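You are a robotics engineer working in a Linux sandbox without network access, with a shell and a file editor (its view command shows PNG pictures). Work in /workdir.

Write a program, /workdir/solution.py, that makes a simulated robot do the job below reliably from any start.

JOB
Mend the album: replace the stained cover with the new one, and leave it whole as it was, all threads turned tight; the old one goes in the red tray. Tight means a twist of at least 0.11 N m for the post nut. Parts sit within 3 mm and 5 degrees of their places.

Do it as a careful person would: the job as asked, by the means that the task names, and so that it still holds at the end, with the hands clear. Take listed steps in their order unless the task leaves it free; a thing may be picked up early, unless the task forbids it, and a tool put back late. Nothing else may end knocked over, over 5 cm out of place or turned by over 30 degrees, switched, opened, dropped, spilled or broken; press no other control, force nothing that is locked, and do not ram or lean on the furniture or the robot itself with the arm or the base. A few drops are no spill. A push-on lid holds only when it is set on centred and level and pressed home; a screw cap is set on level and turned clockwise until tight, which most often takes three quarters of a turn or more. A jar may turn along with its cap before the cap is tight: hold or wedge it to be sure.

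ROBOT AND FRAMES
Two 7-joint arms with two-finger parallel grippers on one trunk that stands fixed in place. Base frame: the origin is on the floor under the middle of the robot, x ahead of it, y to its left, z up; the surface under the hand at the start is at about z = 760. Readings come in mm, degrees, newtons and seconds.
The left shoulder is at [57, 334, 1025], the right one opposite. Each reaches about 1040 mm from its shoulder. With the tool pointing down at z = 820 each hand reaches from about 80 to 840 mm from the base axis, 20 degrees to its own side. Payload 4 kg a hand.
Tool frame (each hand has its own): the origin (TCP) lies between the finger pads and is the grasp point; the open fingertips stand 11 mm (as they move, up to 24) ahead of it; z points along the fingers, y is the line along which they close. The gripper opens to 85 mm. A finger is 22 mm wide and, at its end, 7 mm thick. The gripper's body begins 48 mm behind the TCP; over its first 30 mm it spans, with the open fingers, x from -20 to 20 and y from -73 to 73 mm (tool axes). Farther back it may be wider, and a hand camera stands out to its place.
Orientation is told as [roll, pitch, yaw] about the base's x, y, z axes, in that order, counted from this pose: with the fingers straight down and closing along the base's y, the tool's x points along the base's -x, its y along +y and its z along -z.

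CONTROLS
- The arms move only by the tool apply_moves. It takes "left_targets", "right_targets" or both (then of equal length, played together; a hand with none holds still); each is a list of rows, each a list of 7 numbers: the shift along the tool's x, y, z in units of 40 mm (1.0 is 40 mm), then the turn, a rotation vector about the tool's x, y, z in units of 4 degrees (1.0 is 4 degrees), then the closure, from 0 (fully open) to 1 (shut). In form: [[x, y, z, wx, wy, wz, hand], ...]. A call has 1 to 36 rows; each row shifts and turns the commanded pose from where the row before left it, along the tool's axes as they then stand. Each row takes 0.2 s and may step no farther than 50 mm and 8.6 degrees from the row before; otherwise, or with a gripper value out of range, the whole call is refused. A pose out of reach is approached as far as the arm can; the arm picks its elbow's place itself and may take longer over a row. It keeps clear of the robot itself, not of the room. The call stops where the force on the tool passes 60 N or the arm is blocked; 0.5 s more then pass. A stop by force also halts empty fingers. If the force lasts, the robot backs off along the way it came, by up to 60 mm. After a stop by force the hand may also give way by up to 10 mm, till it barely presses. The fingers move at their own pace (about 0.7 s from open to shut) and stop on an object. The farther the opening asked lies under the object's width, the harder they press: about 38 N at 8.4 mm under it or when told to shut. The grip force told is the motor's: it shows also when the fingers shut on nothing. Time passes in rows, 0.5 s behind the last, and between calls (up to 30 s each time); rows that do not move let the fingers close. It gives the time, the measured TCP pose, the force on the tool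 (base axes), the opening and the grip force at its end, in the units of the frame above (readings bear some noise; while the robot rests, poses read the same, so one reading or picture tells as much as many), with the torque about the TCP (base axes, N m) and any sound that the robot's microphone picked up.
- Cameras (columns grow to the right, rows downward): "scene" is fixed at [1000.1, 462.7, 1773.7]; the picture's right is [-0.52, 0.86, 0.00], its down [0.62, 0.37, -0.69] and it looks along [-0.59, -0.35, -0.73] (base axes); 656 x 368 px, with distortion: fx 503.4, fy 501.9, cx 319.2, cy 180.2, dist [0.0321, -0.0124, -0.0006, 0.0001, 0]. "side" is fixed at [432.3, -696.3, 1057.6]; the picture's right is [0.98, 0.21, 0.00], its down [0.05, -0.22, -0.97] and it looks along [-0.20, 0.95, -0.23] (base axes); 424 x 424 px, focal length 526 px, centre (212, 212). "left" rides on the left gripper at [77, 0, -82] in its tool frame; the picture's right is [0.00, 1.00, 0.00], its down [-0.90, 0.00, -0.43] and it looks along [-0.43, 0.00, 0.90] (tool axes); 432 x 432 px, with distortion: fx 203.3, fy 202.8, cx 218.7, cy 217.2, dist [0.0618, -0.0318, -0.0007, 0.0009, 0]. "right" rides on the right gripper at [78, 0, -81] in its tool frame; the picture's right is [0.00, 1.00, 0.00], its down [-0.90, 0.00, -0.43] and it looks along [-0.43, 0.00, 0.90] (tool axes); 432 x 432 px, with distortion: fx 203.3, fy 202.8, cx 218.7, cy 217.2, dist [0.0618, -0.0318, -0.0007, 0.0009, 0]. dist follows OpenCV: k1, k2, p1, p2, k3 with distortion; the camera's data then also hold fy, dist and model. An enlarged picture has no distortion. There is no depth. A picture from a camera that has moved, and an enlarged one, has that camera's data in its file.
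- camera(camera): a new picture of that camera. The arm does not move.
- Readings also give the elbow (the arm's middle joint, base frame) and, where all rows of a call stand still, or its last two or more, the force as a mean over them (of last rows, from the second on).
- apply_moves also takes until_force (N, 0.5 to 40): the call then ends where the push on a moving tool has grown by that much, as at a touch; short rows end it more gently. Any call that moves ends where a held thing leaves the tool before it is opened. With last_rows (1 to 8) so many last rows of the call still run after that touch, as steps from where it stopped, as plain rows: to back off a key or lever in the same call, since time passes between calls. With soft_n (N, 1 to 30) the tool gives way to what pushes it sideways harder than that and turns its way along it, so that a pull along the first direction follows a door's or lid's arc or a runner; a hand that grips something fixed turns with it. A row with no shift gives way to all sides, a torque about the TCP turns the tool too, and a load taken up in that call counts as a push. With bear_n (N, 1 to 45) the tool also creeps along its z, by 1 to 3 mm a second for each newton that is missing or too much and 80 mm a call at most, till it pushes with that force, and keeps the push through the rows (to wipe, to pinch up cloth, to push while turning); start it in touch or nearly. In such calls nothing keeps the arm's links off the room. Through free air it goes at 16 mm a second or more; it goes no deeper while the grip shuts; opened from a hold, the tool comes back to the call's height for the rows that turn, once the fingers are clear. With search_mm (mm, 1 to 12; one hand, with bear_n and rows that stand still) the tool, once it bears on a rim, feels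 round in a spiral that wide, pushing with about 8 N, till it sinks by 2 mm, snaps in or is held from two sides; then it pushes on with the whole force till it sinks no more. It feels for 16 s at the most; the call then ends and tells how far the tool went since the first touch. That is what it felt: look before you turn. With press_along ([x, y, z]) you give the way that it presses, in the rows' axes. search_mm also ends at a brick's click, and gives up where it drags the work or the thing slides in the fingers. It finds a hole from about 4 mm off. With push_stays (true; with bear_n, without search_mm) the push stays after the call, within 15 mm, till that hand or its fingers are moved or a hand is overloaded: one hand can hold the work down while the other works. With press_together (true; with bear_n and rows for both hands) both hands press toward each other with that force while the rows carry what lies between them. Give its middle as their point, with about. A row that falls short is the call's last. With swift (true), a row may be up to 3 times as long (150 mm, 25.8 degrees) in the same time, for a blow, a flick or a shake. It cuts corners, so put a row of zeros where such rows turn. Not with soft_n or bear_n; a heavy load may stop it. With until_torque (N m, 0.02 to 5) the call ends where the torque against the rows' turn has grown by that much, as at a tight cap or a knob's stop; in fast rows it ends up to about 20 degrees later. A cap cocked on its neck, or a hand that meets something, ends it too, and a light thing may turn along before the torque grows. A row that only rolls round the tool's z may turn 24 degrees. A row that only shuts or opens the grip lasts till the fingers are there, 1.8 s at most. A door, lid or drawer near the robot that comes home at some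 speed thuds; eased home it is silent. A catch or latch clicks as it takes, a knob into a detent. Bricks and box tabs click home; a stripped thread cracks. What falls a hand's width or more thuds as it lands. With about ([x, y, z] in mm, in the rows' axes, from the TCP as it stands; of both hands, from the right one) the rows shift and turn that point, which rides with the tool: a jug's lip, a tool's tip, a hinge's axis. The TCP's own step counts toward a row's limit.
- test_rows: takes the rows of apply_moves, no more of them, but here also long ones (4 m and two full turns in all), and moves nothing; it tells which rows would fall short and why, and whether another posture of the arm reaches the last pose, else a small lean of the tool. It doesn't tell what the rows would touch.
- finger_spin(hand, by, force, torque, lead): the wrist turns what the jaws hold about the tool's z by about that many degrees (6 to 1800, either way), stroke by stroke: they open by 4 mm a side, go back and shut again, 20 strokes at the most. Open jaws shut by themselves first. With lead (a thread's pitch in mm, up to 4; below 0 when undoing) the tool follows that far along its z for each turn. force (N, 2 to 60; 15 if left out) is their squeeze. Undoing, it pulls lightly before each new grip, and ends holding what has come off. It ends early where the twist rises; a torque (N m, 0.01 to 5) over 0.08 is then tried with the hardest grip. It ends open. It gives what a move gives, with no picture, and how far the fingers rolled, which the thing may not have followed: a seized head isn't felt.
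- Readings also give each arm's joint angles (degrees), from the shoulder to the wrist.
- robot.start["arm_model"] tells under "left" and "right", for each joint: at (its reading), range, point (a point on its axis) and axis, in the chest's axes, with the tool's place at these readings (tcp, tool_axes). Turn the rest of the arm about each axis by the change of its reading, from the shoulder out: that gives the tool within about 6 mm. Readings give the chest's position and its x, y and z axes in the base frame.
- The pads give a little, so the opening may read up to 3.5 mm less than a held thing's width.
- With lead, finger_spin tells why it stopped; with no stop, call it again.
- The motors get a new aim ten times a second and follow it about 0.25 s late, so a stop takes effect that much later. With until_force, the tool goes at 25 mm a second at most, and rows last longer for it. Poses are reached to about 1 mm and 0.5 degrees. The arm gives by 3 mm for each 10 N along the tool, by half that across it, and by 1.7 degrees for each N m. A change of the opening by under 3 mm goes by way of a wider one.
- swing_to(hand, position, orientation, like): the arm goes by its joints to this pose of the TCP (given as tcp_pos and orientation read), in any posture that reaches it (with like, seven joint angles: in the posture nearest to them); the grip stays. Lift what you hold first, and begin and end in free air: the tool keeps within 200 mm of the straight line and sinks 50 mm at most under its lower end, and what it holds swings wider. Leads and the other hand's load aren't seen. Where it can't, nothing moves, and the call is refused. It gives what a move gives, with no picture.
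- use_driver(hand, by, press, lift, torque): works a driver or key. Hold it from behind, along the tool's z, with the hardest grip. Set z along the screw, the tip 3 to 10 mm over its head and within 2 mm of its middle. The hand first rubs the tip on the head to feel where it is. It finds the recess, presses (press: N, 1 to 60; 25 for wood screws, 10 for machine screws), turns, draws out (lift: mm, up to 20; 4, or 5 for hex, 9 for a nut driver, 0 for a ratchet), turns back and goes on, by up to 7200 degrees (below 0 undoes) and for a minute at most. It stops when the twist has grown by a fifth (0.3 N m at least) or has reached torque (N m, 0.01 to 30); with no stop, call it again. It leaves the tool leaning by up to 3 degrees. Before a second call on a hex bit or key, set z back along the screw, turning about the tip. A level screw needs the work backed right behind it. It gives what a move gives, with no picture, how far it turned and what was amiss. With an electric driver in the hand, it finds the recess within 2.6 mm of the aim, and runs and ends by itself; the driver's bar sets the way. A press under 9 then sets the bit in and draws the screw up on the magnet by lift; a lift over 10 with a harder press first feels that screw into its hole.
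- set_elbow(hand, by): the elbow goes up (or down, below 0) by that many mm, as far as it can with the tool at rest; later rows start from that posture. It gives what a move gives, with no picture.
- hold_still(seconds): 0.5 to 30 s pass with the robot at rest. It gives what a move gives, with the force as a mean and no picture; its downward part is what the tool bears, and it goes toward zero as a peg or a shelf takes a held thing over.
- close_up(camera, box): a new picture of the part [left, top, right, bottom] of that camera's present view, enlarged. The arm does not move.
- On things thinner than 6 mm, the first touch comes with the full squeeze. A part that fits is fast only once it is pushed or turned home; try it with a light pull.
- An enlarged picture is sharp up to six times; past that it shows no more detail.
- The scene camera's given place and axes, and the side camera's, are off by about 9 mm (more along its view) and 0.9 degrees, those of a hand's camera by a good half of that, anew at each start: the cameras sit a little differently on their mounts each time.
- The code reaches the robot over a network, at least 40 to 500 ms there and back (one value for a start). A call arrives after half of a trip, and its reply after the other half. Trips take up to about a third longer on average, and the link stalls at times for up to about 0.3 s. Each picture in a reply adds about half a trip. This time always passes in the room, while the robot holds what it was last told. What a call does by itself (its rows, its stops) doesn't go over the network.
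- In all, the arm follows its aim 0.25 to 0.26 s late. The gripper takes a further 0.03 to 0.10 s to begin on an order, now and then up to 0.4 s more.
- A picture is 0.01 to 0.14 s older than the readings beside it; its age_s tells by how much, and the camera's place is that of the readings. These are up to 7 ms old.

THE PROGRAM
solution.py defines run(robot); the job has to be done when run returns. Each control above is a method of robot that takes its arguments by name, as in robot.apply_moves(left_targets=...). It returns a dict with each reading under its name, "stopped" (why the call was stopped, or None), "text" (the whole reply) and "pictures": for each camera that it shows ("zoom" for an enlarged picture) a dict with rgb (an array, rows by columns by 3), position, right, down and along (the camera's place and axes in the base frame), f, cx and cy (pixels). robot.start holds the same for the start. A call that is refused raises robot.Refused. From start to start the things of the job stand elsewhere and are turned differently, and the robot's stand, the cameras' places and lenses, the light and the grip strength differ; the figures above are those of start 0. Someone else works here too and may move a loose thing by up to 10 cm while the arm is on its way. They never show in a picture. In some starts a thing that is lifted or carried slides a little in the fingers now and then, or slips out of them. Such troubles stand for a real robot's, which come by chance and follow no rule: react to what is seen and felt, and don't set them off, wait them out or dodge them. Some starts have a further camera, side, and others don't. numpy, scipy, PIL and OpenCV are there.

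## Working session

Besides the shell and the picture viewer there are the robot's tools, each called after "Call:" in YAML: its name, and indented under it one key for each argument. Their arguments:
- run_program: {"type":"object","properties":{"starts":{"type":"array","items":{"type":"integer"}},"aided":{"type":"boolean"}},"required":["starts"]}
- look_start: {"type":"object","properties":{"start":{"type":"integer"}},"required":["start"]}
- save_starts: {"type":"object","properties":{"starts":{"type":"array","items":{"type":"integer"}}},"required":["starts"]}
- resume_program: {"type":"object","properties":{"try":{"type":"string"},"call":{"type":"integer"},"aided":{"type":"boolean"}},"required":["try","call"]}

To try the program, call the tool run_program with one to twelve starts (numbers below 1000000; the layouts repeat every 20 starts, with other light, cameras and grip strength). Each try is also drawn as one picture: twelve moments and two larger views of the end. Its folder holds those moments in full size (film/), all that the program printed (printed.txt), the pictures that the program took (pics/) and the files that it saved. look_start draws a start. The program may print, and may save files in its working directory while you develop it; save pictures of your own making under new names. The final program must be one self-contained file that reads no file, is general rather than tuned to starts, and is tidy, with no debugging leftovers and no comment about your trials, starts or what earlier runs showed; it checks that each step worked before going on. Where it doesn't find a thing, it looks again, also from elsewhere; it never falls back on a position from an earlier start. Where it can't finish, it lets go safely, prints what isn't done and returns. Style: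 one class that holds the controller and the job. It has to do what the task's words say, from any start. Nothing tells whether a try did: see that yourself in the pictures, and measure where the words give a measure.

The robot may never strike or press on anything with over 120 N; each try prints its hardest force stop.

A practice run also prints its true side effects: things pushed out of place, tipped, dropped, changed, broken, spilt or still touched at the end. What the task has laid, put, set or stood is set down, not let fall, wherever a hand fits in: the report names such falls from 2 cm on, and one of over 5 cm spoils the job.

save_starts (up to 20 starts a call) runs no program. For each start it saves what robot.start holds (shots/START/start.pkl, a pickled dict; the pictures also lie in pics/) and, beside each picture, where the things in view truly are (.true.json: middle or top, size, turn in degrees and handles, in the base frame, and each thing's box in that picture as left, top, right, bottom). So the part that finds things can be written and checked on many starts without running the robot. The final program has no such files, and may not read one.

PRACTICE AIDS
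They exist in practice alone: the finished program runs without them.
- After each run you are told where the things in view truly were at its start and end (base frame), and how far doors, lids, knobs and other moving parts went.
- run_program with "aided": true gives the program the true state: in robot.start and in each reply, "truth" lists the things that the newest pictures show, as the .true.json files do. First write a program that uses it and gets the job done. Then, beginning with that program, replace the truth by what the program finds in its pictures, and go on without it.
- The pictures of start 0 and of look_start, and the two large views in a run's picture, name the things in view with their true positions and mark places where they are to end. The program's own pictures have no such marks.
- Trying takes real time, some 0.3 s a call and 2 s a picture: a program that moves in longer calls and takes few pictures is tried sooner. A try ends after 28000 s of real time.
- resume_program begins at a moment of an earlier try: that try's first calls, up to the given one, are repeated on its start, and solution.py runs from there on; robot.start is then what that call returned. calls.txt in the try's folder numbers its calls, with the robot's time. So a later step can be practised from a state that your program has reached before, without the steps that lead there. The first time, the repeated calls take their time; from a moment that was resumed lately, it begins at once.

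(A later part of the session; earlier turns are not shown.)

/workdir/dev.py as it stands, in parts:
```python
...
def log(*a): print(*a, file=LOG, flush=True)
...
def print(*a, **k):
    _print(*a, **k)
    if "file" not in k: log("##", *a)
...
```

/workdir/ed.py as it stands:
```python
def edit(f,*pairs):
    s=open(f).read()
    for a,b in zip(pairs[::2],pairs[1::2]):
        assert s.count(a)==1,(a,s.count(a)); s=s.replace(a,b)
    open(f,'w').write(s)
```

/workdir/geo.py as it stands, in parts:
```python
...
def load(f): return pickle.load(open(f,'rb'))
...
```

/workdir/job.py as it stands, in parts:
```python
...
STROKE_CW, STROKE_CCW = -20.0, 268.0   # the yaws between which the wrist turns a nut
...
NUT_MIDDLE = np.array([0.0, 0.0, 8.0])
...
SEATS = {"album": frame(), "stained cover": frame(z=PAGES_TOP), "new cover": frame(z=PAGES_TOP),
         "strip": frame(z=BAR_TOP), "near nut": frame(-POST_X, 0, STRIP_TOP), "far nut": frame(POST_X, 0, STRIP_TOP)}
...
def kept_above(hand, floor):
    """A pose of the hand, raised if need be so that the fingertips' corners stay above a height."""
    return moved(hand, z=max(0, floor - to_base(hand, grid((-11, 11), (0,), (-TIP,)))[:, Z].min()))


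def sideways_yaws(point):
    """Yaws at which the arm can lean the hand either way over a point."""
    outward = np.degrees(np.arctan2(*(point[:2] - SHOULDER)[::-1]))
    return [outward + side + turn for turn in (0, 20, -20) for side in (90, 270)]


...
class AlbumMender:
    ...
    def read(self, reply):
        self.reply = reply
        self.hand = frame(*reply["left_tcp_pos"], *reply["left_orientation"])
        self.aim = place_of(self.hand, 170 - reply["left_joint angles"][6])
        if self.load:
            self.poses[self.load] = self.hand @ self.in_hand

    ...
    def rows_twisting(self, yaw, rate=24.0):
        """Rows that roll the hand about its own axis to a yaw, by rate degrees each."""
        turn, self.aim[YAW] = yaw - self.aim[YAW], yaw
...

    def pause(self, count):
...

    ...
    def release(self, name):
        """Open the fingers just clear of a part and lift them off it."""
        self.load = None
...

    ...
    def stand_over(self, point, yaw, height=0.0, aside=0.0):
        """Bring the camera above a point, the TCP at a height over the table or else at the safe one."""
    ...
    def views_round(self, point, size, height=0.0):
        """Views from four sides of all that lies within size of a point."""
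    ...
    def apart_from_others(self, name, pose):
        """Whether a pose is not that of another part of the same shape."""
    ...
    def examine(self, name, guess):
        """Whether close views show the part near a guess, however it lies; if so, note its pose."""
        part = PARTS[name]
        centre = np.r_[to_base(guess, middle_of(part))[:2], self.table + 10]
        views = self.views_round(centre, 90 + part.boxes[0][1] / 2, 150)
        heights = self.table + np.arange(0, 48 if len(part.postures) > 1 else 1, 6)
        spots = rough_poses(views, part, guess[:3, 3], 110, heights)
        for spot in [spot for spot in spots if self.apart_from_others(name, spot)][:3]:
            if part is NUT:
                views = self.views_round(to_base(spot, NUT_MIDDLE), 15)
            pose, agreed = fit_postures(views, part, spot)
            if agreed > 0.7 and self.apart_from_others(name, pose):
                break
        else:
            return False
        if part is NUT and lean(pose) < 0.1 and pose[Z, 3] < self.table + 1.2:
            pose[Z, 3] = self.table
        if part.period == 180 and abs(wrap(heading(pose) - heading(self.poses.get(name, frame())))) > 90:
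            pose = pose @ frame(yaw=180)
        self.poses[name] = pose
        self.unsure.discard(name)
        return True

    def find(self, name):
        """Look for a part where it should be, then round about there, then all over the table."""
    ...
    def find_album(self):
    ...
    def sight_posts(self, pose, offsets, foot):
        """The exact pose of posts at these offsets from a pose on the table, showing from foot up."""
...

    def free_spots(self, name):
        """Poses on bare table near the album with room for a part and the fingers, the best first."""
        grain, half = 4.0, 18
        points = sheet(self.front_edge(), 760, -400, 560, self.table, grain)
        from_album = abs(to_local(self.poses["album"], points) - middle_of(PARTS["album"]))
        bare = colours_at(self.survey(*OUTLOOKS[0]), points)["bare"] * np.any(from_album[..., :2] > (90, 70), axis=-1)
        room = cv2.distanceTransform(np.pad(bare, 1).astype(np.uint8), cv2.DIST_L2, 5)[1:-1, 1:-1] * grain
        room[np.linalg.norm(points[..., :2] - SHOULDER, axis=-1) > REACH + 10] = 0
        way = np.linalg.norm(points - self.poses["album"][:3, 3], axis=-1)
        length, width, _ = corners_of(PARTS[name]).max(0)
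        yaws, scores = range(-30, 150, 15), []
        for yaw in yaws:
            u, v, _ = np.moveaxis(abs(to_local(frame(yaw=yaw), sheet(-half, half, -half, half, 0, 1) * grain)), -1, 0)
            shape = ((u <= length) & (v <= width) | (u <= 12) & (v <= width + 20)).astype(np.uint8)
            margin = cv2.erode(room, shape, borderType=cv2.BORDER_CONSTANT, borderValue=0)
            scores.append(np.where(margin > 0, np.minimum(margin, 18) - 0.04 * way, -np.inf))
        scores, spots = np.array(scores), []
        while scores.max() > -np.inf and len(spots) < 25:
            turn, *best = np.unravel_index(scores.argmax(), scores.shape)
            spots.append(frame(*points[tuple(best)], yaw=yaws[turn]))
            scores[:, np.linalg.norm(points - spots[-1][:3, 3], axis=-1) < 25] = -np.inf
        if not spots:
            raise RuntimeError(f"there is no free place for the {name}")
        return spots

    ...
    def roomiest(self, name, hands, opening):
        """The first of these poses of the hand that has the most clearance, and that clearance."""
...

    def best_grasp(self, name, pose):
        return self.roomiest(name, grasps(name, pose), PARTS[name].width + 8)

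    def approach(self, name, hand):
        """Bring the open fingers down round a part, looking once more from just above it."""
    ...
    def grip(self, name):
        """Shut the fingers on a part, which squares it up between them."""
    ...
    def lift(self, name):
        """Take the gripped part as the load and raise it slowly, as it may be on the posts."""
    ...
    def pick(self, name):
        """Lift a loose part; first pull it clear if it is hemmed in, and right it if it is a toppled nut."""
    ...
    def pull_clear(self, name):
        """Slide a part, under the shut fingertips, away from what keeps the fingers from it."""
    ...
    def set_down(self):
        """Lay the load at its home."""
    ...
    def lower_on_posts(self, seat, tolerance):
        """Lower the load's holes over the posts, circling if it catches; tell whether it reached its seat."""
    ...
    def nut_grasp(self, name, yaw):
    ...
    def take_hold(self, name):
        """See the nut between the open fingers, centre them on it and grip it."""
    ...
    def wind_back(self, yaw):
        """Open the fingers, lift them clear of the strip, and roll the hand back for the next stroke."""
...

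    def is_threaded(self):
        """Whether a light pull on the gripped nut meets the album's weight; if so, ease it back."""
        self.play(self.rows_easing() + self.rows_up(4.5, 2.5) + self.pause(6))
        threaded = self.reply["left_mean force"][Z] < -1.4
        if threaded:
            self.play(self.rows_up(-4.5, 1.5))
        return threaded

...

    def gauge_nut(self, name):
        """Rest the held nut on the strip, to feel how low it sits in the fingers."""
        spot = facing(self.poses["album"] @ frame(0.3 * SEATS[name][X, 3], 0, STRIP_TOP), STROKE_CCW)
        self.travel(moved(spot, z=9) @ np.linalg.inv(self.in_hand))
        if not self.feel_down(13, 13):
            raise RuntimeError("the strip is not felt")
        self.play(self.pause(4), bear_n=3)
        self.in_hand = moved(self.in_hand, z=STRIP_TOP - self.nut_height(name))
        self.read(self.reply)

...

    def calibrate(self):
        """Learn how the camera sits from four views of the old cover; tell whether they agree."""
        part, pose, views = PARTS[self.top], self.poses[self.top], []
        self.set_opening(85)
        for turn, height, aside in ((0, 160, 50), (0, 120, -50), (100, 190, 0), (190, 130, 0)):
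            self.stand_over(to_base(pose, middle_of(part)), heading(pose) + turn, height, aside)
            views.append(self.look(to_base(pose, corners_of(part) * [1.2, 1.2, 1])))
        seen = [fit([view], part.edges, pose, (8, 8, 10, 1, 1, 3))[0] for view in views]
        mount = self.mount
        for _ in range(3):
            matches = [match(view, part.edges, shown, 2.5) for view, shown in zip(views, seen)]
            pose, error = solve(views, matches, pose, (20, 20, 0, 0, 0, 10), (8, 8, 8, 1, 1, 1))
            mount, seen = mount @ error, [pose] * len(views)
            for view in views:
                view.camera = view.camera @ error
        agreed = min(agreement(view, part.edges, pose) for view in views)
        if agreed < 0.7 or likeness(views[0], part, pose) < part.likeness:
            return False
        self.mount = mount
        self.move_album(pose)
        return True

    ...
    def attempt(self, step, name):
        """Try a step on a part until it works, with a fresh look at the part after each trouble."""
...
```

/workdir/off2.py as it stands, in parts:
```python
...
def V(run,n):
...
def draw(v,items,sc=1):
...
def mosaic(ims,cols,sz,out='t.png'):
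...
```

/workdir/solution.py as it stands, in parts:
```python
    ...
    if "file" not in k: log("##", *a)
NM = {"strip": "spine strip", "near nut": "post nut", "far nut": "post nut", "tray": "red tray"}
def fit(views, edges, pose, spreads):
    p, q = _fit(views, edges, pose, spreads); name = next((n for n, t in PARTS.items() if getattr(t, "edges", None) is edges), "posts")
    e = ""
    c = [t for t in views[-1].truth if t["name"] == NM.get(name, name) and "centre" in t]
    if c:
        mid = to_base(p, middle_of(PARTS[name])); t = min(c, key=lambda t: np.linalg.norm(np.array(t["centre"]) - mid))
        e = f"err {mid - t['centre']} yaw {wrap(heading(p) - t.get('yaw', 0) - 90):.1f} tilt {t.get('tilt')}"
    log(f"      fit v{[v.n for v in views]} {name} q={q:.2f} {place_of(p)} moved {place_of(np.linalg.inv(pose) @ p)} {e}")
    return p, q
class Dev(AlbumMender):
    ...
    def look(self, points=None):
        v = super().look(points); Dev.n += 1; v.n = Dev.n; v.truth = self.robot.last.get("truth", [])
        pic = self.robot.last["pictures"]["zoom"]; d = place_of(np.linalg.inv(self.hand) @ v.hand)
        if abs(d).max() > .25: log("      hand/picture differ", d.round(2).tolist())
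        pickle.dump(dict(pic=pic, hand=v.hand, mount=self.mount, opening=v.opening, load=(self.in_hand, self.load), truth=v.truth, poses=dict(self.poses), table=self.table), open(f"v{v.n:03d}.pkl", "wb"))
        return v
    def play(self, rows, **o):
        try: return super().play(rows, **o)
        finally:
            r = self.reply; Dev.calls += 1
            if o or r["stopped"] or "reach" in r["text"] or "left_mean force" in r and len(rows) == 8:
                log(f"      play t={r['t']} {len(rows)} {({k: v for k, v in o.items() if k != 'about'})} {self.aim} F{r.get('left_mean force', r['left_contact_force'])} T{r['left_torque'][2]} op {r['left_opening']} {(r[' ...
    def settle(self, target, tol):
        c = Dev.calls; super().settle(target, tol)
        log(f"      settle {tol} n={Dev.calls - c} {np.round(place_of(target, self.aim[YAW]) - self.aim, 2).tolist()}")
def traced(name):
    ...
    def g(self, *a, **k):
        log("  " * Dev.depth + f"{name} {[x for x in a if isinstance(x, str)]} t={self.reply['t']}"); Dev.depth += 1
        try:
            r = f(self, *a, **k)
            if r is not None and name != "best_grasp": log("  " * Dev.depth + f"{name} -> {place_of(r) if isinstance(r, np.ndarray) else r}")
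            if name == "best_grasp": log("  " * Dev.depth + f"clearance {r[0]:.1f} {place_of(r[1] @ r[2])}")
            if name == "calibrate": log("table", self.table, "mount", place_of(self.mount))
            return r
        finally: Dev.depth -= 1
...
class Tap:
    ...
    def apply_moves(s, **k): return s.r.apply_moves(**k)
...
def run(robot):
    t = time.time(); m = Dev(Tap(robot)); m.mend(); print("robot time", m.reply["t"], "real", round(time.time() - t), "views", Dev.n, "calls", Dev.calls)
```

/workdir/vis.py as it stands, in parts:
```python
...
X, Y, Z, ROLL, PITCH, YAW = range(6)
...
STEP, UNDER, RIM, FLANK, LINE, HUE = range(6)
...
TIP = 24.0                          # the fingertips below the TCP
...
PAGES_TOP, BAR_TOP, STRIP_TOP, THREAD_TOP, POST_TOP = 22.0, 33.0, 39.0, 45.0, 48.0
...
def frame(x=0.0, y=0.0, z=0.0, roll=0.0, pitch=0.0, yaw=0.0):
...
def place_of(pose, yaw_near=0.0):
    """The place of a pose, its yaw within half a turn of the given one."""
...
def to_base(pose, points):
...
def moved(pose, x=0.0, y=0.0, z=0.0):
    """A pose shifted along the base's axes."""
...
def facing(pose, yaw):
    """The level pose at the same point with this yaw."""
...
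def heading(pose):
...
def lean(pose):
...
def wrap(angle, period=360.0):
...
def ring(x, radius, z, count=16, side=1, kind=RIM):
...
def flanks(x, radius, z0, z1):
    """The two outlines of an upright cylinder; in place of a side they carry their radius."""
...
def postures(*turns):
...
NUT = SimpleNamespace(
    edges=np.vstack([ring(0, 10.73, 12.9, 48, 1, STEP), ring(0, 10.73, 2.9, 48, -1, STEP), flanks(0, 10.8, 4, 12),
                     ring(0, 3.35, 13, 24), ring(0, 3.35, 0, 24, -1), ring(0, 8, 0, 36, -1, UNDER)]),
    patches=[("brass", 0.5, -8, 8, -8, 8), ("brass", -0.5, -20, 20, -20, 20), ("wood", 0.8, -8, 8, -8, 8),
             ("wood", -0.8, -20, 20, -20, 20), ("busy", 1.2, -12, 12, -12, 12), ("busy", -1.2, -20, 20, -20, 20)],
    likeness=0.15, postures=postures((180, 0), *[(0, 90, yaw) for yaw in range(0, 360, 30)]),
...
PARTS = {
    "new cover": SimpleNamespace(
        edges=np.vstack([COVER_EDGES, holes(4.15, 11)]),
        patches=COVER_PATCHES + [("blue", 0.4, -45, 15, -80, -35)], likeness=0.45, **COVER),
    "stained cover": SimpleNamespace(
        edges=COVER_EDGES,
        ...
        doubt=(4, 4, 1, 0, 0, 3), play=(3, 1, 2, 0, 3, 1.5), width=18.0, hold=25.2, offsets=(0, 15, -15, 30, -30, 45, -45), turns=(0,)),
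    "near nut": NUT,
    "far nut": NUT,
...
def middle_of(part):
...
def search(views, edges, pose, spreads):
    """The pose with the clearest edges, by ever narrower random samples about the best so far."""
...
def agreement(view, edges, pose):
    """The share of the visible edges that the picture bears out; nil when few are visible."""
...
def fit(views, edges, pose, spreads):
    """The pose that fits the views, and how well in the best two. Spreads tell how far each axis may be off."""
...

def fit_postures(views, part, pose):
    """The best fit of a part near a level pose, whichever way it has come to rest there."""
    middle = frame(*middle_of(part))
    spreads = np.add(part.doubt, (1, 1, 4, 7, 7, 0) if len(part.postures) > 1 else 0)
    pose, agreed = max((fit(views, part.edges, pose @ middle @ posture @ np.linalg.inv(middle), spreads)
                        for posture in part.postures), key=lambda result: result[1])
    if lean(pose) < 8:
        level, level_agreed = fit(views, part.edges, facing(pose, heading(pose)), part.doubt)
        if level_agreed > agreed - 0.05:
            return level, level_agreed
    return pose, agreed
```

View /workdir/t.png

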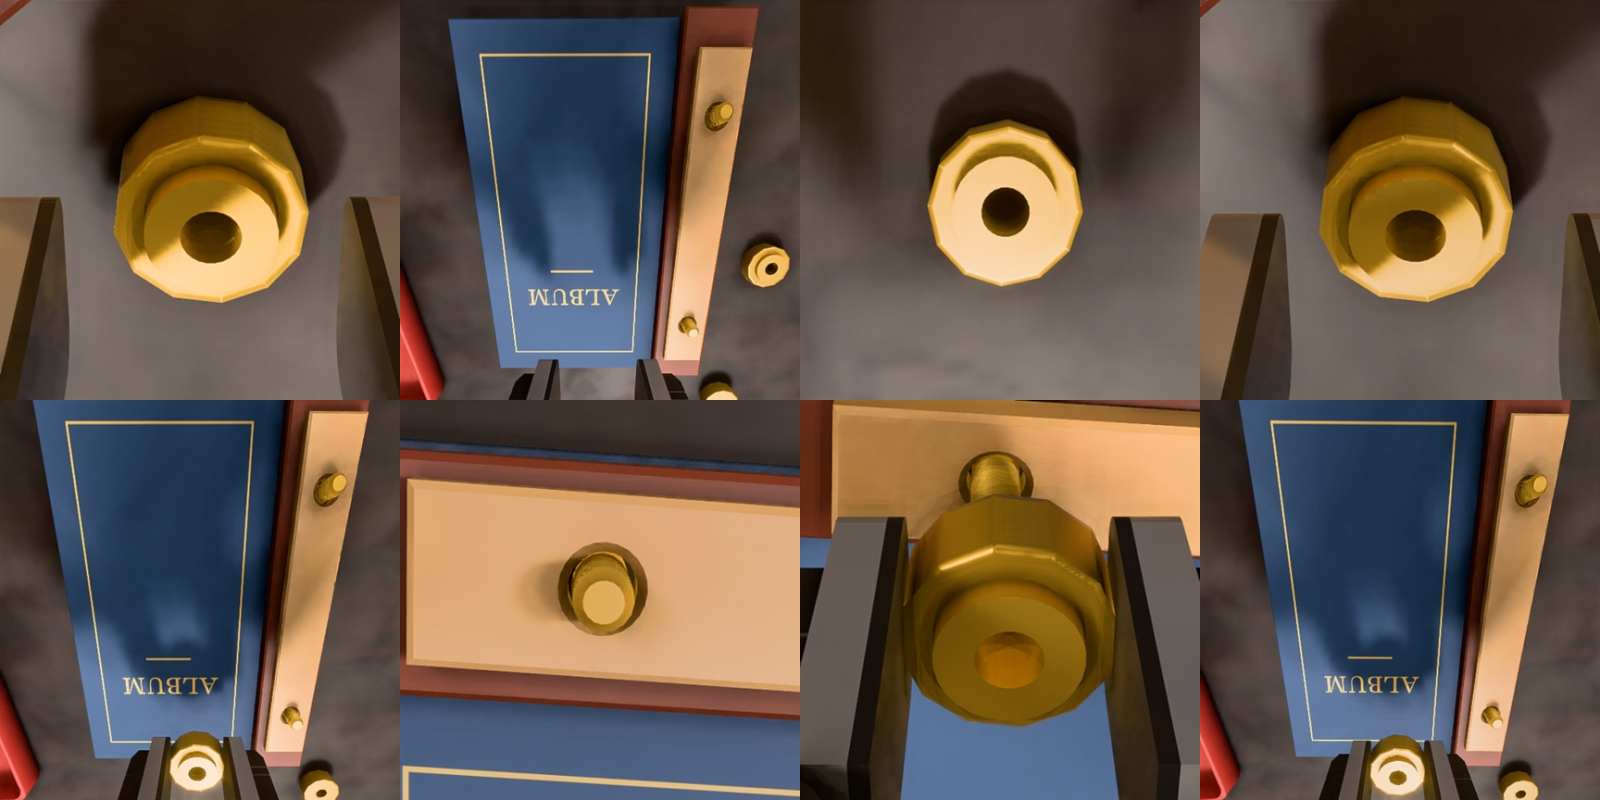

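```bash
cd /workdir && cat > t2.py <<'E'
from off2 import *
ims=[]
M=frame(*middle_of(NUT))
for r,ns,c in (('018_start107',(73,75,76),(455,205)),('018_start107',(75,),(455,205)),('018_start107',(73,),(455,205)),('018_start107',(71,72),(455,205))):
    vs=[V(r,n) for n in ns]
    if ns==(71,72): c=[x['centre'][:2] for x in vs[0].truth if x['name']=='post nut' and x['tilt']>90][0]
    for k in (0,1):
        t=time.time(); p,q=fit(vs,NUT.edges,frame(*c,760)@M@NUT.postures[k]@np.linalg.inv(M),(4,4,4,7,7,0))
        print(ns,k,place_of(p),'%.2f'%q,[round(agreement(v,NUT.edges,p),2) for v in vs],'%.1fs'%(time.time()-t))
        if len(ns)==3: ims+=[draw(v,[(NUT.edges,p)]) for v in vs]
mosaic(ims,3,432)
E
python t2.py
```

```text
(73, 75, 76) 0 [454.98 205.45 757.37  -0.32   3.37   0.  ] 0.79 [0.75, 0.81, 0.77] 1.1s
(73, 75, 76) 1 [ 455.46  205.52  772.9  -179.61   -0.19   -0.  ] 0.88 [0.87, 0.69, 0.89] 0.9s
(75,) 0 [453.62 205.22 759.94  -1.19   9.03   0.04] 0.86 [0.86] 0.4s
(75,) 1 [ 455.79  205.46  772.79 -179.88    0.27    0.  ] 0.73 [0.73] 0.4s
(73,) 0 [453.55 204.03 759.47  -6.72   8.25  -0.1 ] 0.78 [0.78] 0.5s
(73,) 1 [ 455.14  205.18  773.57 -179.42    0.78   -0.  ] 0.87 [0.87] 0.3s
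(71, 72) 0 [455.88 206.07 756.88   1.8   -1.1    0.02] 0.86 [1.0, 0.73] 0.6s
(71, 72) 1 [ 455.73  205.58  772.09 -179.43    1.4    -0.06] 0.68 [0.67, 0.69] 0.6s
```

View /workdir/t.png

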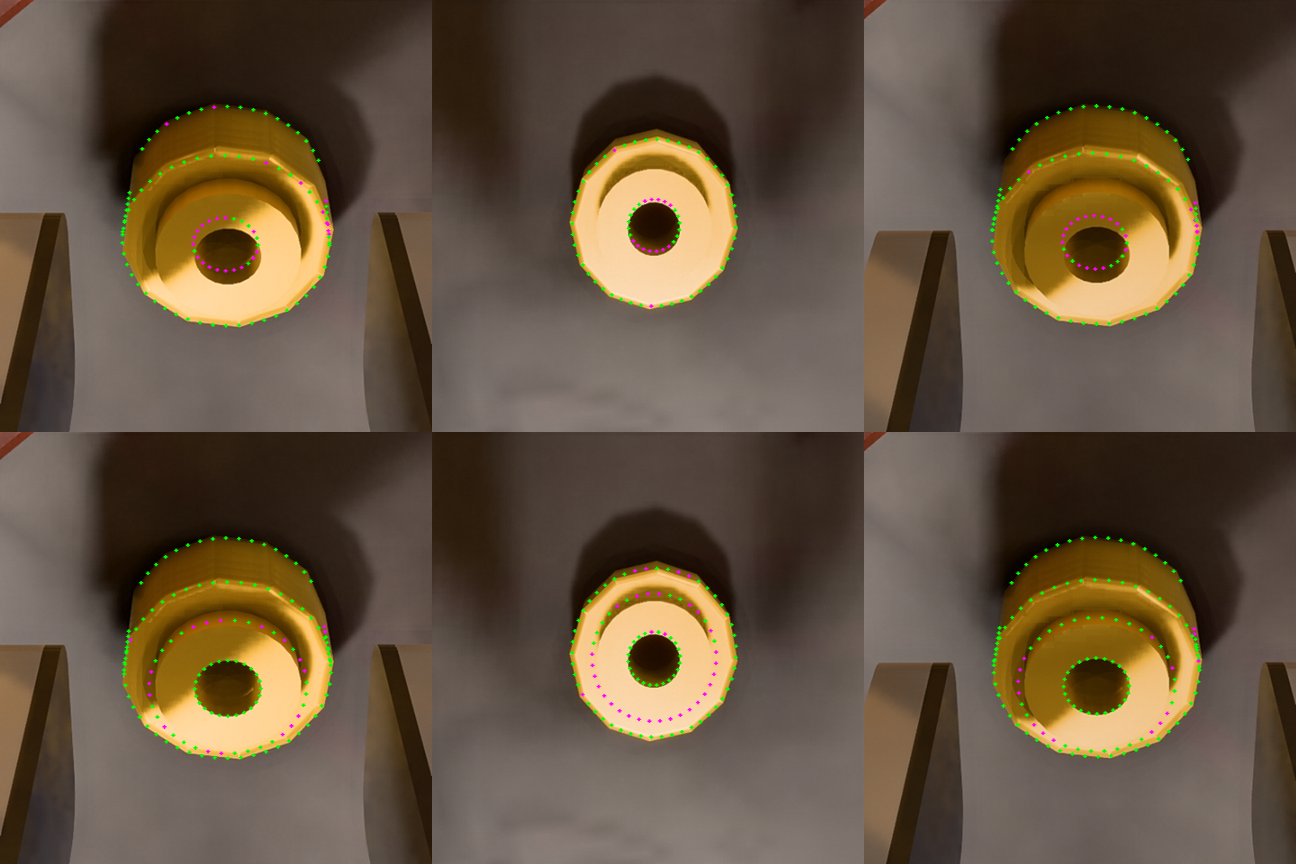

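```bash
cd /workdir && cat > t2.py <<'E'
from off2 import *
import re
M=frame(*middle_of(NUT))
def E(b,c,rc=8): return np.vstack([ring(0, 10.73, 12.9, 48, 1, STEP), ring(0, 10.73, 2.9, 48, -1, STEP), flanks(0, 10.8, 4, 12),
                     ring(0, 3.35, 13, b), ring(0, 3.35, 0, b, -1), ring(0, rc, 0, c, -1, UNDER)])
Es=[E(24,36),E(48,16),E(48,16,8.25),E(36,12,8.25)]
for ns in ((73,75,76),(75,),(73,)):
  vs=[V('018_start107',n) for n in ns]
  print(ns,[[round(fit(vs,e,frame(455,205,760)@M@NUT.postures[k]@np.linalg.inv(M),(4,4,4,7,7,0))[1],2) for k in (0,1)] for e in Es])
res=[]
for r in range(100,107):
    L=[l for l in open(f'runs/018_start{r}/log.txt') if re.search(r'fit v\[\d+\] \w+ nut',l) and 'tilt 0' in l]
    for l in L[::3]:
        m=re.search(r'fit v\[(\d+)\] .* q=([\d.]+) \[(.*?)\]',l); v=V(f'018_start{r}',int(m[1]))
        if v.load: continue
        p=frame(*map(float,m[3].split()))
        if float(m[2])<.6: continue
        res.append([r,int(m[1]),p[2,3],*[fit([v],e,p,(3,3,1,0,0,0))[1] for e in Es], fit([v],Es[2],p@M@NUT.postures[1]@np.linalg.inv(M),(4,4,4,7,7,0))[1]])
res=np.array(res); 
for lo,hi in ((750,770),(790,820)):
    s=res[(res[:,2]>lo)&(res[:,2]<hi)]; print(len(s)); print(np.percentile(s[:,3:],[0,5,25,50,90,100],axis=0))
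print(res[np.argsort(res[:,5])[:6]])
E
time python t2.py
```

```text
(73, 75, 76) [[np.float64(0.79), np.float64(0.88)], [np.float64(0.79), np.float64(0.92)], [np.float64(0.79), np.float64(0.93)], [np.float64(0.8), np.float64(0.96)]]
(75,) [[np.float64(0.86), np.float64(0.73)], [np.float64(0.9), np.float64(0.88)], [np.float64(0.9), np.float64(0.88)], [np.float64(0.89), np.float64(0.9)]]
(73,) [[np.float64(0.78), np.float64(0.87)], [np.float64(0.79), np.float64(0.91)], [np.float64(0.79), np.float64(0.95)], [np.float64(0.77), np.float64(0.98)]]
8
[[0.94 0.96 0.96 0.95 0.7 ]
 [0.95 0.96 0.96 0.96 0.72]
 [0.97 0.98 0.98 0.98 0.81]
 [0.99 0.99 0.99 0.99 0.85]
 [1.   1.   1.   1.   0.88]
 [1.   1.   1.   1.   0.89]]
83
[[0.71 0.73 0.73 0.74 0.61]
 [0.85 0.83 0.83 0.83 0.65]
 [0.91 0.9  0.9  0.91 0.69]
 [0.94 0.94 0.94 0.94 0.71]
 [0.98 0.98 0.98 0.98 0.77]
 [1.   1.   1.   1.   0.84]]
[[105.    40.   818.7    0.71   0.73   0.73   0.74   0.77]
 [104.    15.   798.8    0.82   0.79   0.79   0.77   0.81]
 [104.    94.   799.3    0.85   0.8    0.8    0.8    0.8 ]
 [102.    15.   798.8    0.82   0.81   0.81   0.82   0.71]
 [104.    24.   804.4    0.81   0.83   0.83   0.83   0.69]
 [106.    24.   804.4    0.85   0.84   0.84   0.85   0.72]]
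real	3m25.497s
user	3m18.431s
sys	0m2.010s
```

```bash
cd /workdir && ls shots runs; python - <<'E'
import pickle,glob
for f in sorted(glob.glob('shots/*/start.pkl'),key=lambda f:int(f.split('/')[1])):
    d=pickle.load(open(f,'rb')); print(f.split('/')[1],d['left_tcp_pos'],d['right_tcp_pos'],list(d['pictures']))
E
head -c 600 runs/018_start100/calls.txt; ls runs/018_start100 | grep -v pkl
```

```text
runs:
002_start0
003_start0
004_start0
005_start0
005_start1
005_start2
006_start0
007_start0
008_start21
008_start22
008_start23
008_start24
008_start25
008_start26
008_start27
008_start28
009_start0
010_start1
011_start1
011_start2
012_start3
013_start2
013_start3
013_start4
013_start5
014_start2
014_start4
014_start5
014_start6
015_start0
016_start7
016_start8
016_start9
017_start7
018_start100
018_start101
018_start102
018_start103
018_start104
018_start105
018_start106
018_start107

shots:
0
1
10
11
12
13
14
15
16
17
18
19
2
3
4
5
6
7
8
9
0 [461.2, 288.0, 1056.5] [538.1, -75.4, 1007.8] ['scene', 'right', 'left', 'side']
1 [468.8, 274.9, 1073.8] [425.1, -175.0, 1063.7] ['scene', 'right', 'left', 'side']
2 [433.0, 328.6, 1089.5] [374.7, -34.4, 1066.4] ['scene', 'right', 'left', 'side']
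3 [443.0, 123.2, 1043.7] [413.2, -201.8, 1091.8] ['scene', 'right', 'left', 'side']
4 [488.5, 393.0, 1058.2] [376.1, -3.9, 1030.5] ['scene', 'right', 'left', 'side']
5 [494.2, 225.5, 1014.0] [499.0, -215.9, 1057.0] ['scene', 'right', 'left', 'side']
6 [546.8, 392.9, 1003.1] [453.7, -74.6, 1093.3] ['scene', 'right', 'left', 'side']
7 [471.5, 413.5, 1061.9] [451.0, -89.4, 1053.0] ['scene', 'right', 'left', 'side']
8 [505.0, 371.4, 1097.3] [525.1, -139.0, 1005.3] ['scene', 'right', 'left', 'side']
9 [442.4, 125.9, 1065.2] [425.6, -173.9, 1109.7] ['scene', 'right', 'left', 'side']
10 [524.8, 280.9, 1019.1] [518.4, -163.3, 1002.1] ['scene', 'right', 'left', 'side']
11 [471.9, 269.8, 1104.3] [520.6, -154.7, 1009.9] ['scene', 'right', 'left', 'side']
12 [488.9, 387.7, 1028.6] [375.8, -14.4, 1008.9] ['scene', 'right', 'left', 'side']
13 [522.3, 346.8, 1002.5] [447.8, -103.9, 1108.0] ['scene', 'right', 'left', 'side']
14 [415.2, 197.4, 1110.9] [525.9, -136.1, 1004.7] ['scene', 'right', 'left', 'side']
15 [482.8, 249.6, 1041.9] [521.5, -152.1, 1019.2] ['scene', 'right', 'left', 'side']
16 [486.1, 243.1, 1041.0] [503.1, -204.8, 1027.4] ['scene', 'right', 'left', 'side']
17 [508.2, 193.1, 1008.3] [406.2, -215.6, 1085.4] ['scene', 'right', 'left', 'side']
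18 [505.6, 198.5, 1048.1] [494.1, -226.7, 1033.3] ['scene', 'right', 'left', 'side']
19 [486.2, 242.3, 1061.4] [450.1, -94.7, 1099.9] ['scene', 'right', 'left', 'side']
1 2.9 s apply_moves
2 3.8 s apply_moves
3 11.7 s apply_moves
4 14.3 s apply_moves
5 14.4 s close_up
6 18.2 s apply_moves
7 19.4 s apply_moves
8 19.6 s close_up
9 21.3 s apply_moves
10 24.0 s apply_moves
11 30.2 s apply_moves
12 31.8 s apply_moves
13 33.1 s apply_moves
14 35.1 s apply_moves
15 36.4 s apply_moves
16 39.6 s apply_moves
17 39.8 s close_up
18 41.7 s apply_moves
19 41.8 s close_up
20 45.6 s apply_moves
21 45.7 s close_up
22 49.0 s apply_moves
23 49.2 s close_up
24 53.6 s apply_moves
25 58.9 s apply_moves
26 59.0 s close_up
27 60.6 s apply_moves
28 63.4 s apply_moves
29 63.6 s close_calls.txt
film
film.png
log.txt
pics
printed.txt
solution.py
```

```bash
cd /workdir && python - <<'E'
from ed import edit
edit('vis.py',
'ring(0, 3.35, 13, 24), ring(0, 3.35, 0, 24, -1), ring(0, 8, 0, 36, -1, UNDER)]','ring(0, 3.35, 13, 36), ring(0, 3.35, 0, 36, -1), ring(0, 8.25, 0, 12, -1, UNDER)]',
'''def fit_postures(views, part, pose):
    """The best fit of a part near a level pose, whichever way it has come to rest there."""
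    middle = frame(*middle_of(part))
    spreads = np.add(part.doubt, (1, 1, 4, 7, 7, 0) if len(part.postures) > 1 else 0)
    pose, agreed = max((fit(views, part.edges, pose @ middle @ posture @ np.linalg.inv(middle), spreads)
                        for posture in part.postures), key=lambda result: result[1])
''','''def fit_postures(views, part, spot, table):
    """The best fit of a part near a level pose, whichever way it has come to rest there."""
    middle, found = frame(*middle_of(part)), []
    spreads = np.add(part.doubt, (1, 1, 4, 7, 7, 0) if len(part.postures) > 1 else 0)
    for posture in part.postures:
        pose, agreed = fit(views, part.edges, spot @ middle @ posture @ np.linalg.inv(middle), spreads)
        found.append((pose, agreed * (to_base(pose, part.edges[:, :3])[:, Z].min() > table - 2)))
        pose, agreed = max(found, key=lambda result: result[1])
        if len(found) > 1 and agreed > 0.9:
            break
''')
edit('job.py',
'''        for spot in [spot for spot in spots if self.apart_from_others(name, spot)][:3]:
            if part is NUT:
                views = self.views_round(to_base(spot, NUT_MIDDLE), 15)
            pose, agreed = fit_postures(views, part, spot)
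            if agreed > 0.7 and self.apart_from_others(name, pose):
                break
        else:
            return False
''','''        pose, best = None, 0.7
        for spot in [spot for spot in spots if self.apart_from_others(name, spot)][:3]:
            if part is NUT:
                views = self.views_round(to_base(spot, NUT_MIDDLE), 15)
            fitted, agreed = fit_postures(views, part, spot, self.table)
            if agreed > best and self.apart_from_others(name, fitted):
                pose, best = fitted, agreed
            if best > 0.8:
                break
        if pose is None:
            return False
''')
E
cat > dev.py <<'E'


# ---- development wrapper (not part of the final program) ----
import pickle, time, sys, traceback
np.set_printoptions(precision=1, suppress=True, linewidth=200)
_fit, _fit_postures = fit, fit_postures
LOG = open("log.txt", "w")
def log(*a): print(*a, file=LOG, flush=True)
_print = print
def print(*a, **k):
    _print(*a, **k)
    if "file" not in k: log("##", *a)
NM = {"strip": "spine strip", "near nut": "post nut", "far nut": "post nut", "tray": "red tray"}
QUIET = [0]
def report(tag, views, name, pose, p, q):
    e = ""
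    c = [t for v in views for t in v.truth if t["name"] == NM.get(name, name) and "centre" in t]
    if c:
        mid = to_base(p, middle_of(PARTS[name])); t = min(c, key=lambda t: np.linalg.norm(np.array(t["centre"]) - mid))
        e = f"err {mid - t['centre']} yaw {wrap(heading(p) - t.get('yaw', 0) - 90):.1f} tilt {t.get('tilt')}"
    log(f"      {tag} v{[v.n for v in views]} {name} q={q:.2f} {place_of(p)} moved {place_of(np.linalg.inv(pose) @ p)} {e}" + (f" lean {lean(p):.0f}" if lean(p) > 2 else ""))
def fit(views, edges, pose, spreads):
    p, q = _fit(views, edges, pose, spreads)
    if not QUIET[0]: report("fit", views, next((n for n, t in PARTS.items() if getattr(t, "edges", None) is edges), "posts"), pose, p, q)
    return p, q
def fit_postures(views, part, spot, table):
    QUIET[0] = 1; p, q = _fit_postures(views, part, spot, table); QUIET[0] = 0
    report("fit", views, next(n for n, t in PARTS.items() if t is part), spot, p, q); return p, q
class Dev(AlbumMender):
    n = 0; depth = 0; calls = 0; faults = {}; rng = np.random.default_rng(0)
    def look(self, points=None):
        v = super().look(points); Dev.n += 1; v.n = Dev.n; v.truth = self.robot.last.get("truth", [])
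        pic = self.robot.last["pictures"]["zoom"]
        pickle.dump(dict(pic=pic, hand=v.hand, mount=self.mount, opening=v.opening, load=(self.in_hand, self.load), truth=v.truth, poses=dict(self.poses), table=self.table), open(f"v{v.n:03d}.pkl", "wb"))
        return v
    def state(self, tag):
        log("   STATE", tag, [(t["name"][:9], t["centre"], t.get("yaw"), t.get("tilt")) for t in self.look().truth if t["name"] in ("post nut", "album", "spine strip") and "centre" in t])
    def drop_now(self, rows):
        k = int(self.rng.integers(1, len(rows))); name = self.load; self.load = None
        cl = float(np.clip(0.99 - (PARTS[name].width + 12) / 88.5, 0, 1))
        self.read(self.robot.apply_moves(left_targets=np.array((rows[:k] + [r[:6] + [cl] for r in (rows[k:] + self.pause(3))[:3]])[-36:]).tolist()))
        self.play(self.pause(3)); self.unsure.add(name)
        raise RuntimeError(f"INJECTED drop of the {name} at {self.aim[:3].round()}")
    def play(self, rows, **o):
        if self.load and not o and 4 < len(rows) < 34 and self.faults.get(self.load, 0) > 0 and sys._getframe(1).f_code.co_name in ("travel", "rise") and self.rng.random() < self.chance:
            self.faults[self.load] -= 1; self.drop_now(rows)
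        try: return super().play(rows, **o)
        finally:
            r = self.reply; Dev.calls += 1
            if o or r["stopped"] or "reach" in r["text"] or sys._getframe(1).f_code.co_name == "is_threaded" and len(rows) > 6:
                log(f"      play t={r['t']} {len(rows)} {({k: v for k, v in o.items() if k != 'about'})} {self.aim} F{r.get('left_mean force', r['left_contact_force'])} T{r['left_torque'][2]} op {r['left_opening']} {(r['stopped'] or '')[-50:]} {'REACH' if 'reach' in r['text'] else ''}")
    def settle(self, target, tol):
        c = Dev.calls; super().settle(target, tol)
        log(f"      settle {tol} n={Dev.calls - c} {np.round(place_of(target, self.aim[YAW]) - self.aim, 2).tolist()}")
def traced(name):
    f = getattr(Dev, name)
    def g(self, *a, **k):
        if name == "best_grasp" and sys._getframe(1).f_code.co_name != "pick": return f(self, *a, **k)
        log("  " * Dev.depth + f"{name} {[x for x in a if isinstance(x, str)]} t={self.reply['t']}"); Dev.depth += 1
        try:
            r = f(self, *a, **k)
            if name == "best_grasp": log("  " * Dev.depth + f"clearance {r[1]:.1f} {place_of(r[0])}")
            elif name == "free_spots": log("  " * Dev.depth + f"spot {place_of(r[0])}")
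            elif name == "gauge_nut": log("  " * Dev.depth + f"in hand {self.in_hand[:3, 3]}")
            elif r is not None: log("  " * Dev.depth + f"{name} -> {place_of(r) if isinstance(r, np.ndarray) and r.shape == (4, 4) else r}")
            if name == "calibrate": log("table", self.table, "mount", place_of(self.mount))
            return r
        finally: Dev.depth -= 1
    setattr(Dev, name, g)
for _n in "get_ready touch_table calibrate find_supply take_off discard put_on screw_on check_album unscrew start_nut tighten is_threaded pick set_down let_go free_spots examine best_grasp lower_on_posts pull_clear turn_over gauge_nut way_out".split(): traced(_n)
class Tap:
    def __init__(s, r): s.r = r; s.start = r.start; s.Refused = r.Refused
    def __getattr__(s, n): return getattr(s.r, n)
    def close_up(s, **k): s.last = s.r.close_up(**k); return s.last
STARTS = np.array([[461,288,1056],[469,275,1074],[433,329,1090],[443,123,1044],[488,393,1058],[494,226,1014],[547,393,1003],[472,414,1062],[505,371,1097],[442,126,1065],[525,281,1019],[472,270,1104],[489,388,1029],[522,347,1002],[415,197,1111],[483,250,1042],[486,243,1041],[508,193,1008],[506,198,1048],[486,242,1061]])
def run(robot):
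    t = time.time(); m = Dev(Tap(robot)); k = int(np.linalg.norm(STARTS - robot.start["left_tcp_pos"], axis=1).argmin()); log("layout", k, robot.start["left_tcp_pos"])
    m.rng = np.random.default_rng(int(robot.start["pictures"]["left"]["rgb"].sum()))
    try: experiment(m, k)
    except Exception: print(traceback.format_exc()[-700:])
    print("robot time", m.reply["t"], "real", round(time.time() - t), "views", Dev.n, "calls", Dev.calls)
E
cat > x1.py <<'E'
def prep(m):
    m.attempt(m.get_ready, "stained cover"); m.attempt(m.find, "tray"); m.attempt(m.find_supply, "new cover"); assert m.attempt(m.take_off, "near nut")
N = "near nut"
def seat(m):
    m.find_album(); m.find(N); m.pick(N); m.find_album()
    spot = facing(m.poses["album"] @ frame(SEATS[N][X, 3]), STROKE_CCW)
    m.stand_over(spot[:3, 3] + [0, 0, POST_TOP], STROKE_CCW)
    s = moved(m.sight_posts(spot, [0], STRIP_TOP), z=THREAD_TOP); m.gauge_nut(N); m.lower_on_posts(s, 1.0); m.release(N); m.poses[N] = s
def put_away(m, spot):
    m.lift(N); m.home = spot; m.set_down()
def undo(m, **o):
    for i in range(4):
        m.take_hold(N); m.play(m.rows_twisting(STROKE_CCW, 8.2 if o else 24), **o); log("   ccw to", m.aim[YAW], m.reply["left_torque"]); m.state("ccw")
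        if not m.is_threaded(): return True
        m.wind_back(STROKE_CW)
def cw(m, to=STROKE_CW):
    m.take_hold(N); m.play(m.rows_twisting(to, 8.2), bear_n=7, until_torque=0.2); m.state("cw"); m.is_threaded()
def seat_test(m, kinds):
    spot = m.poses[N].copy()
    for kind in kinds:
        log("#### kind", kind); seat(m); m.approach(N, m.nut_grasp(N, STROKE_CCW if kind[0] == "c" else STROKE_CW)); m.state("seated")
        if kind == "cw": cw(m); m.wind_back(STROKE_CW); ok = undo(m)
        if kind == "pull":
            m.take_hold(N); m.is_threaded(); m.state("pulled"); m.wind_back(STROKE_CW); ok = undo(m, until_torque=0.1)
        if kind == "bear": ok = undo(m, bear_n=9, until_torque=0.18)
        if kind == "plain": ok = undo(m)
        if not ok:
            m.wind_back(STROKE_CCW); cw(m); m.wind_back(STROKE_CW); assert undo(m)
        put_away(m, spot)
def topple(m, grasp_pitch, pitch, drop=2):
    m.find(N); spot = m.free_spots(N)[0]; mid = to_base(m.poses[N], NUT_MIDDLE)
    if grasp_pitch: hand = m.roomiest(N, [kept_above(frame(*mid, pitch=grasp_pitch, yaw=y) @ frame(5, 0, TIP - 4), m.table + 1.2) for y in sideways_yaws(mid)], 29)[0]
    else: hand = m.nut_grasp(N, sideways_yaws(mid)[0])
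    m.approach(N, hand); m.grip(N); m.in_hand = np.linalg.inv(m.hand) @ m.home
    fm = frame(*-to_base(m.in_hand, NUT_MIDDLE))
    m.home = m.roomiest(N, [kept_above(frame(*spot[:2, 3], m.table + 11, pitch=pitch, yaw=y) @ fm, m.table) for y in sideways_yaws(spot[:3, 3])], 29)[0] @ m.in_hand
    m.lift(N); m.set_down(); m.unsure.add(N)
def restore(m):
    assert m.attempt(m.take_off, N)
def experiment(m, k):
    prep(m)
    if k == 0: seat_test(m, ["cw", "pull"])
    if k == 1: seat_test(m, ["bear", "plain"])
    if k == 2: m.attempt(m.screw_on, N); m.state("end")
    if k in (3, 4):
        for _ in range(2): topple(m, -40, 55); restore(m)
    if k in (5, 6):
        topple(m, -40, 55); m.find(N); spots = m.free_spots(N); m.approach(N, m.best_grasp(N, m.poses[N] @ frame(0, 0, 16, 180))[0]); m.grip(N)
        fm = frame(*-to_base(m.in_hand, NUT_MIDDLE))
        m.home = m.roomiest(N, [kept_above(frame(*s[:2, 3], m.table + 11, pitch=55, yaw=y) @ fm, m.table) for s in spots for y in sideways_yaws(s[:3, 3])], 29)[0] @ m.in_hand
        m.lift(N); m.set_down(); m.unsure.add(N); restore(m)
    if k == 7:
        m.pull_clear(N); m.unsure.add(N); m.find(N); m.find("new cover"); m.pull_clear("new cover"); m.unsure.add("new cover"); m.find("new cover")
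    if k > 7:
        m.chance = 0.5
        while m.reply["t"] < 620: m.faults = {N: 1}; restore(m)
E
cat vis.py job.py dev.py x1.py > solution.py; python -c "import solution"; rm -f log.txt
```

```text
(no output)
```

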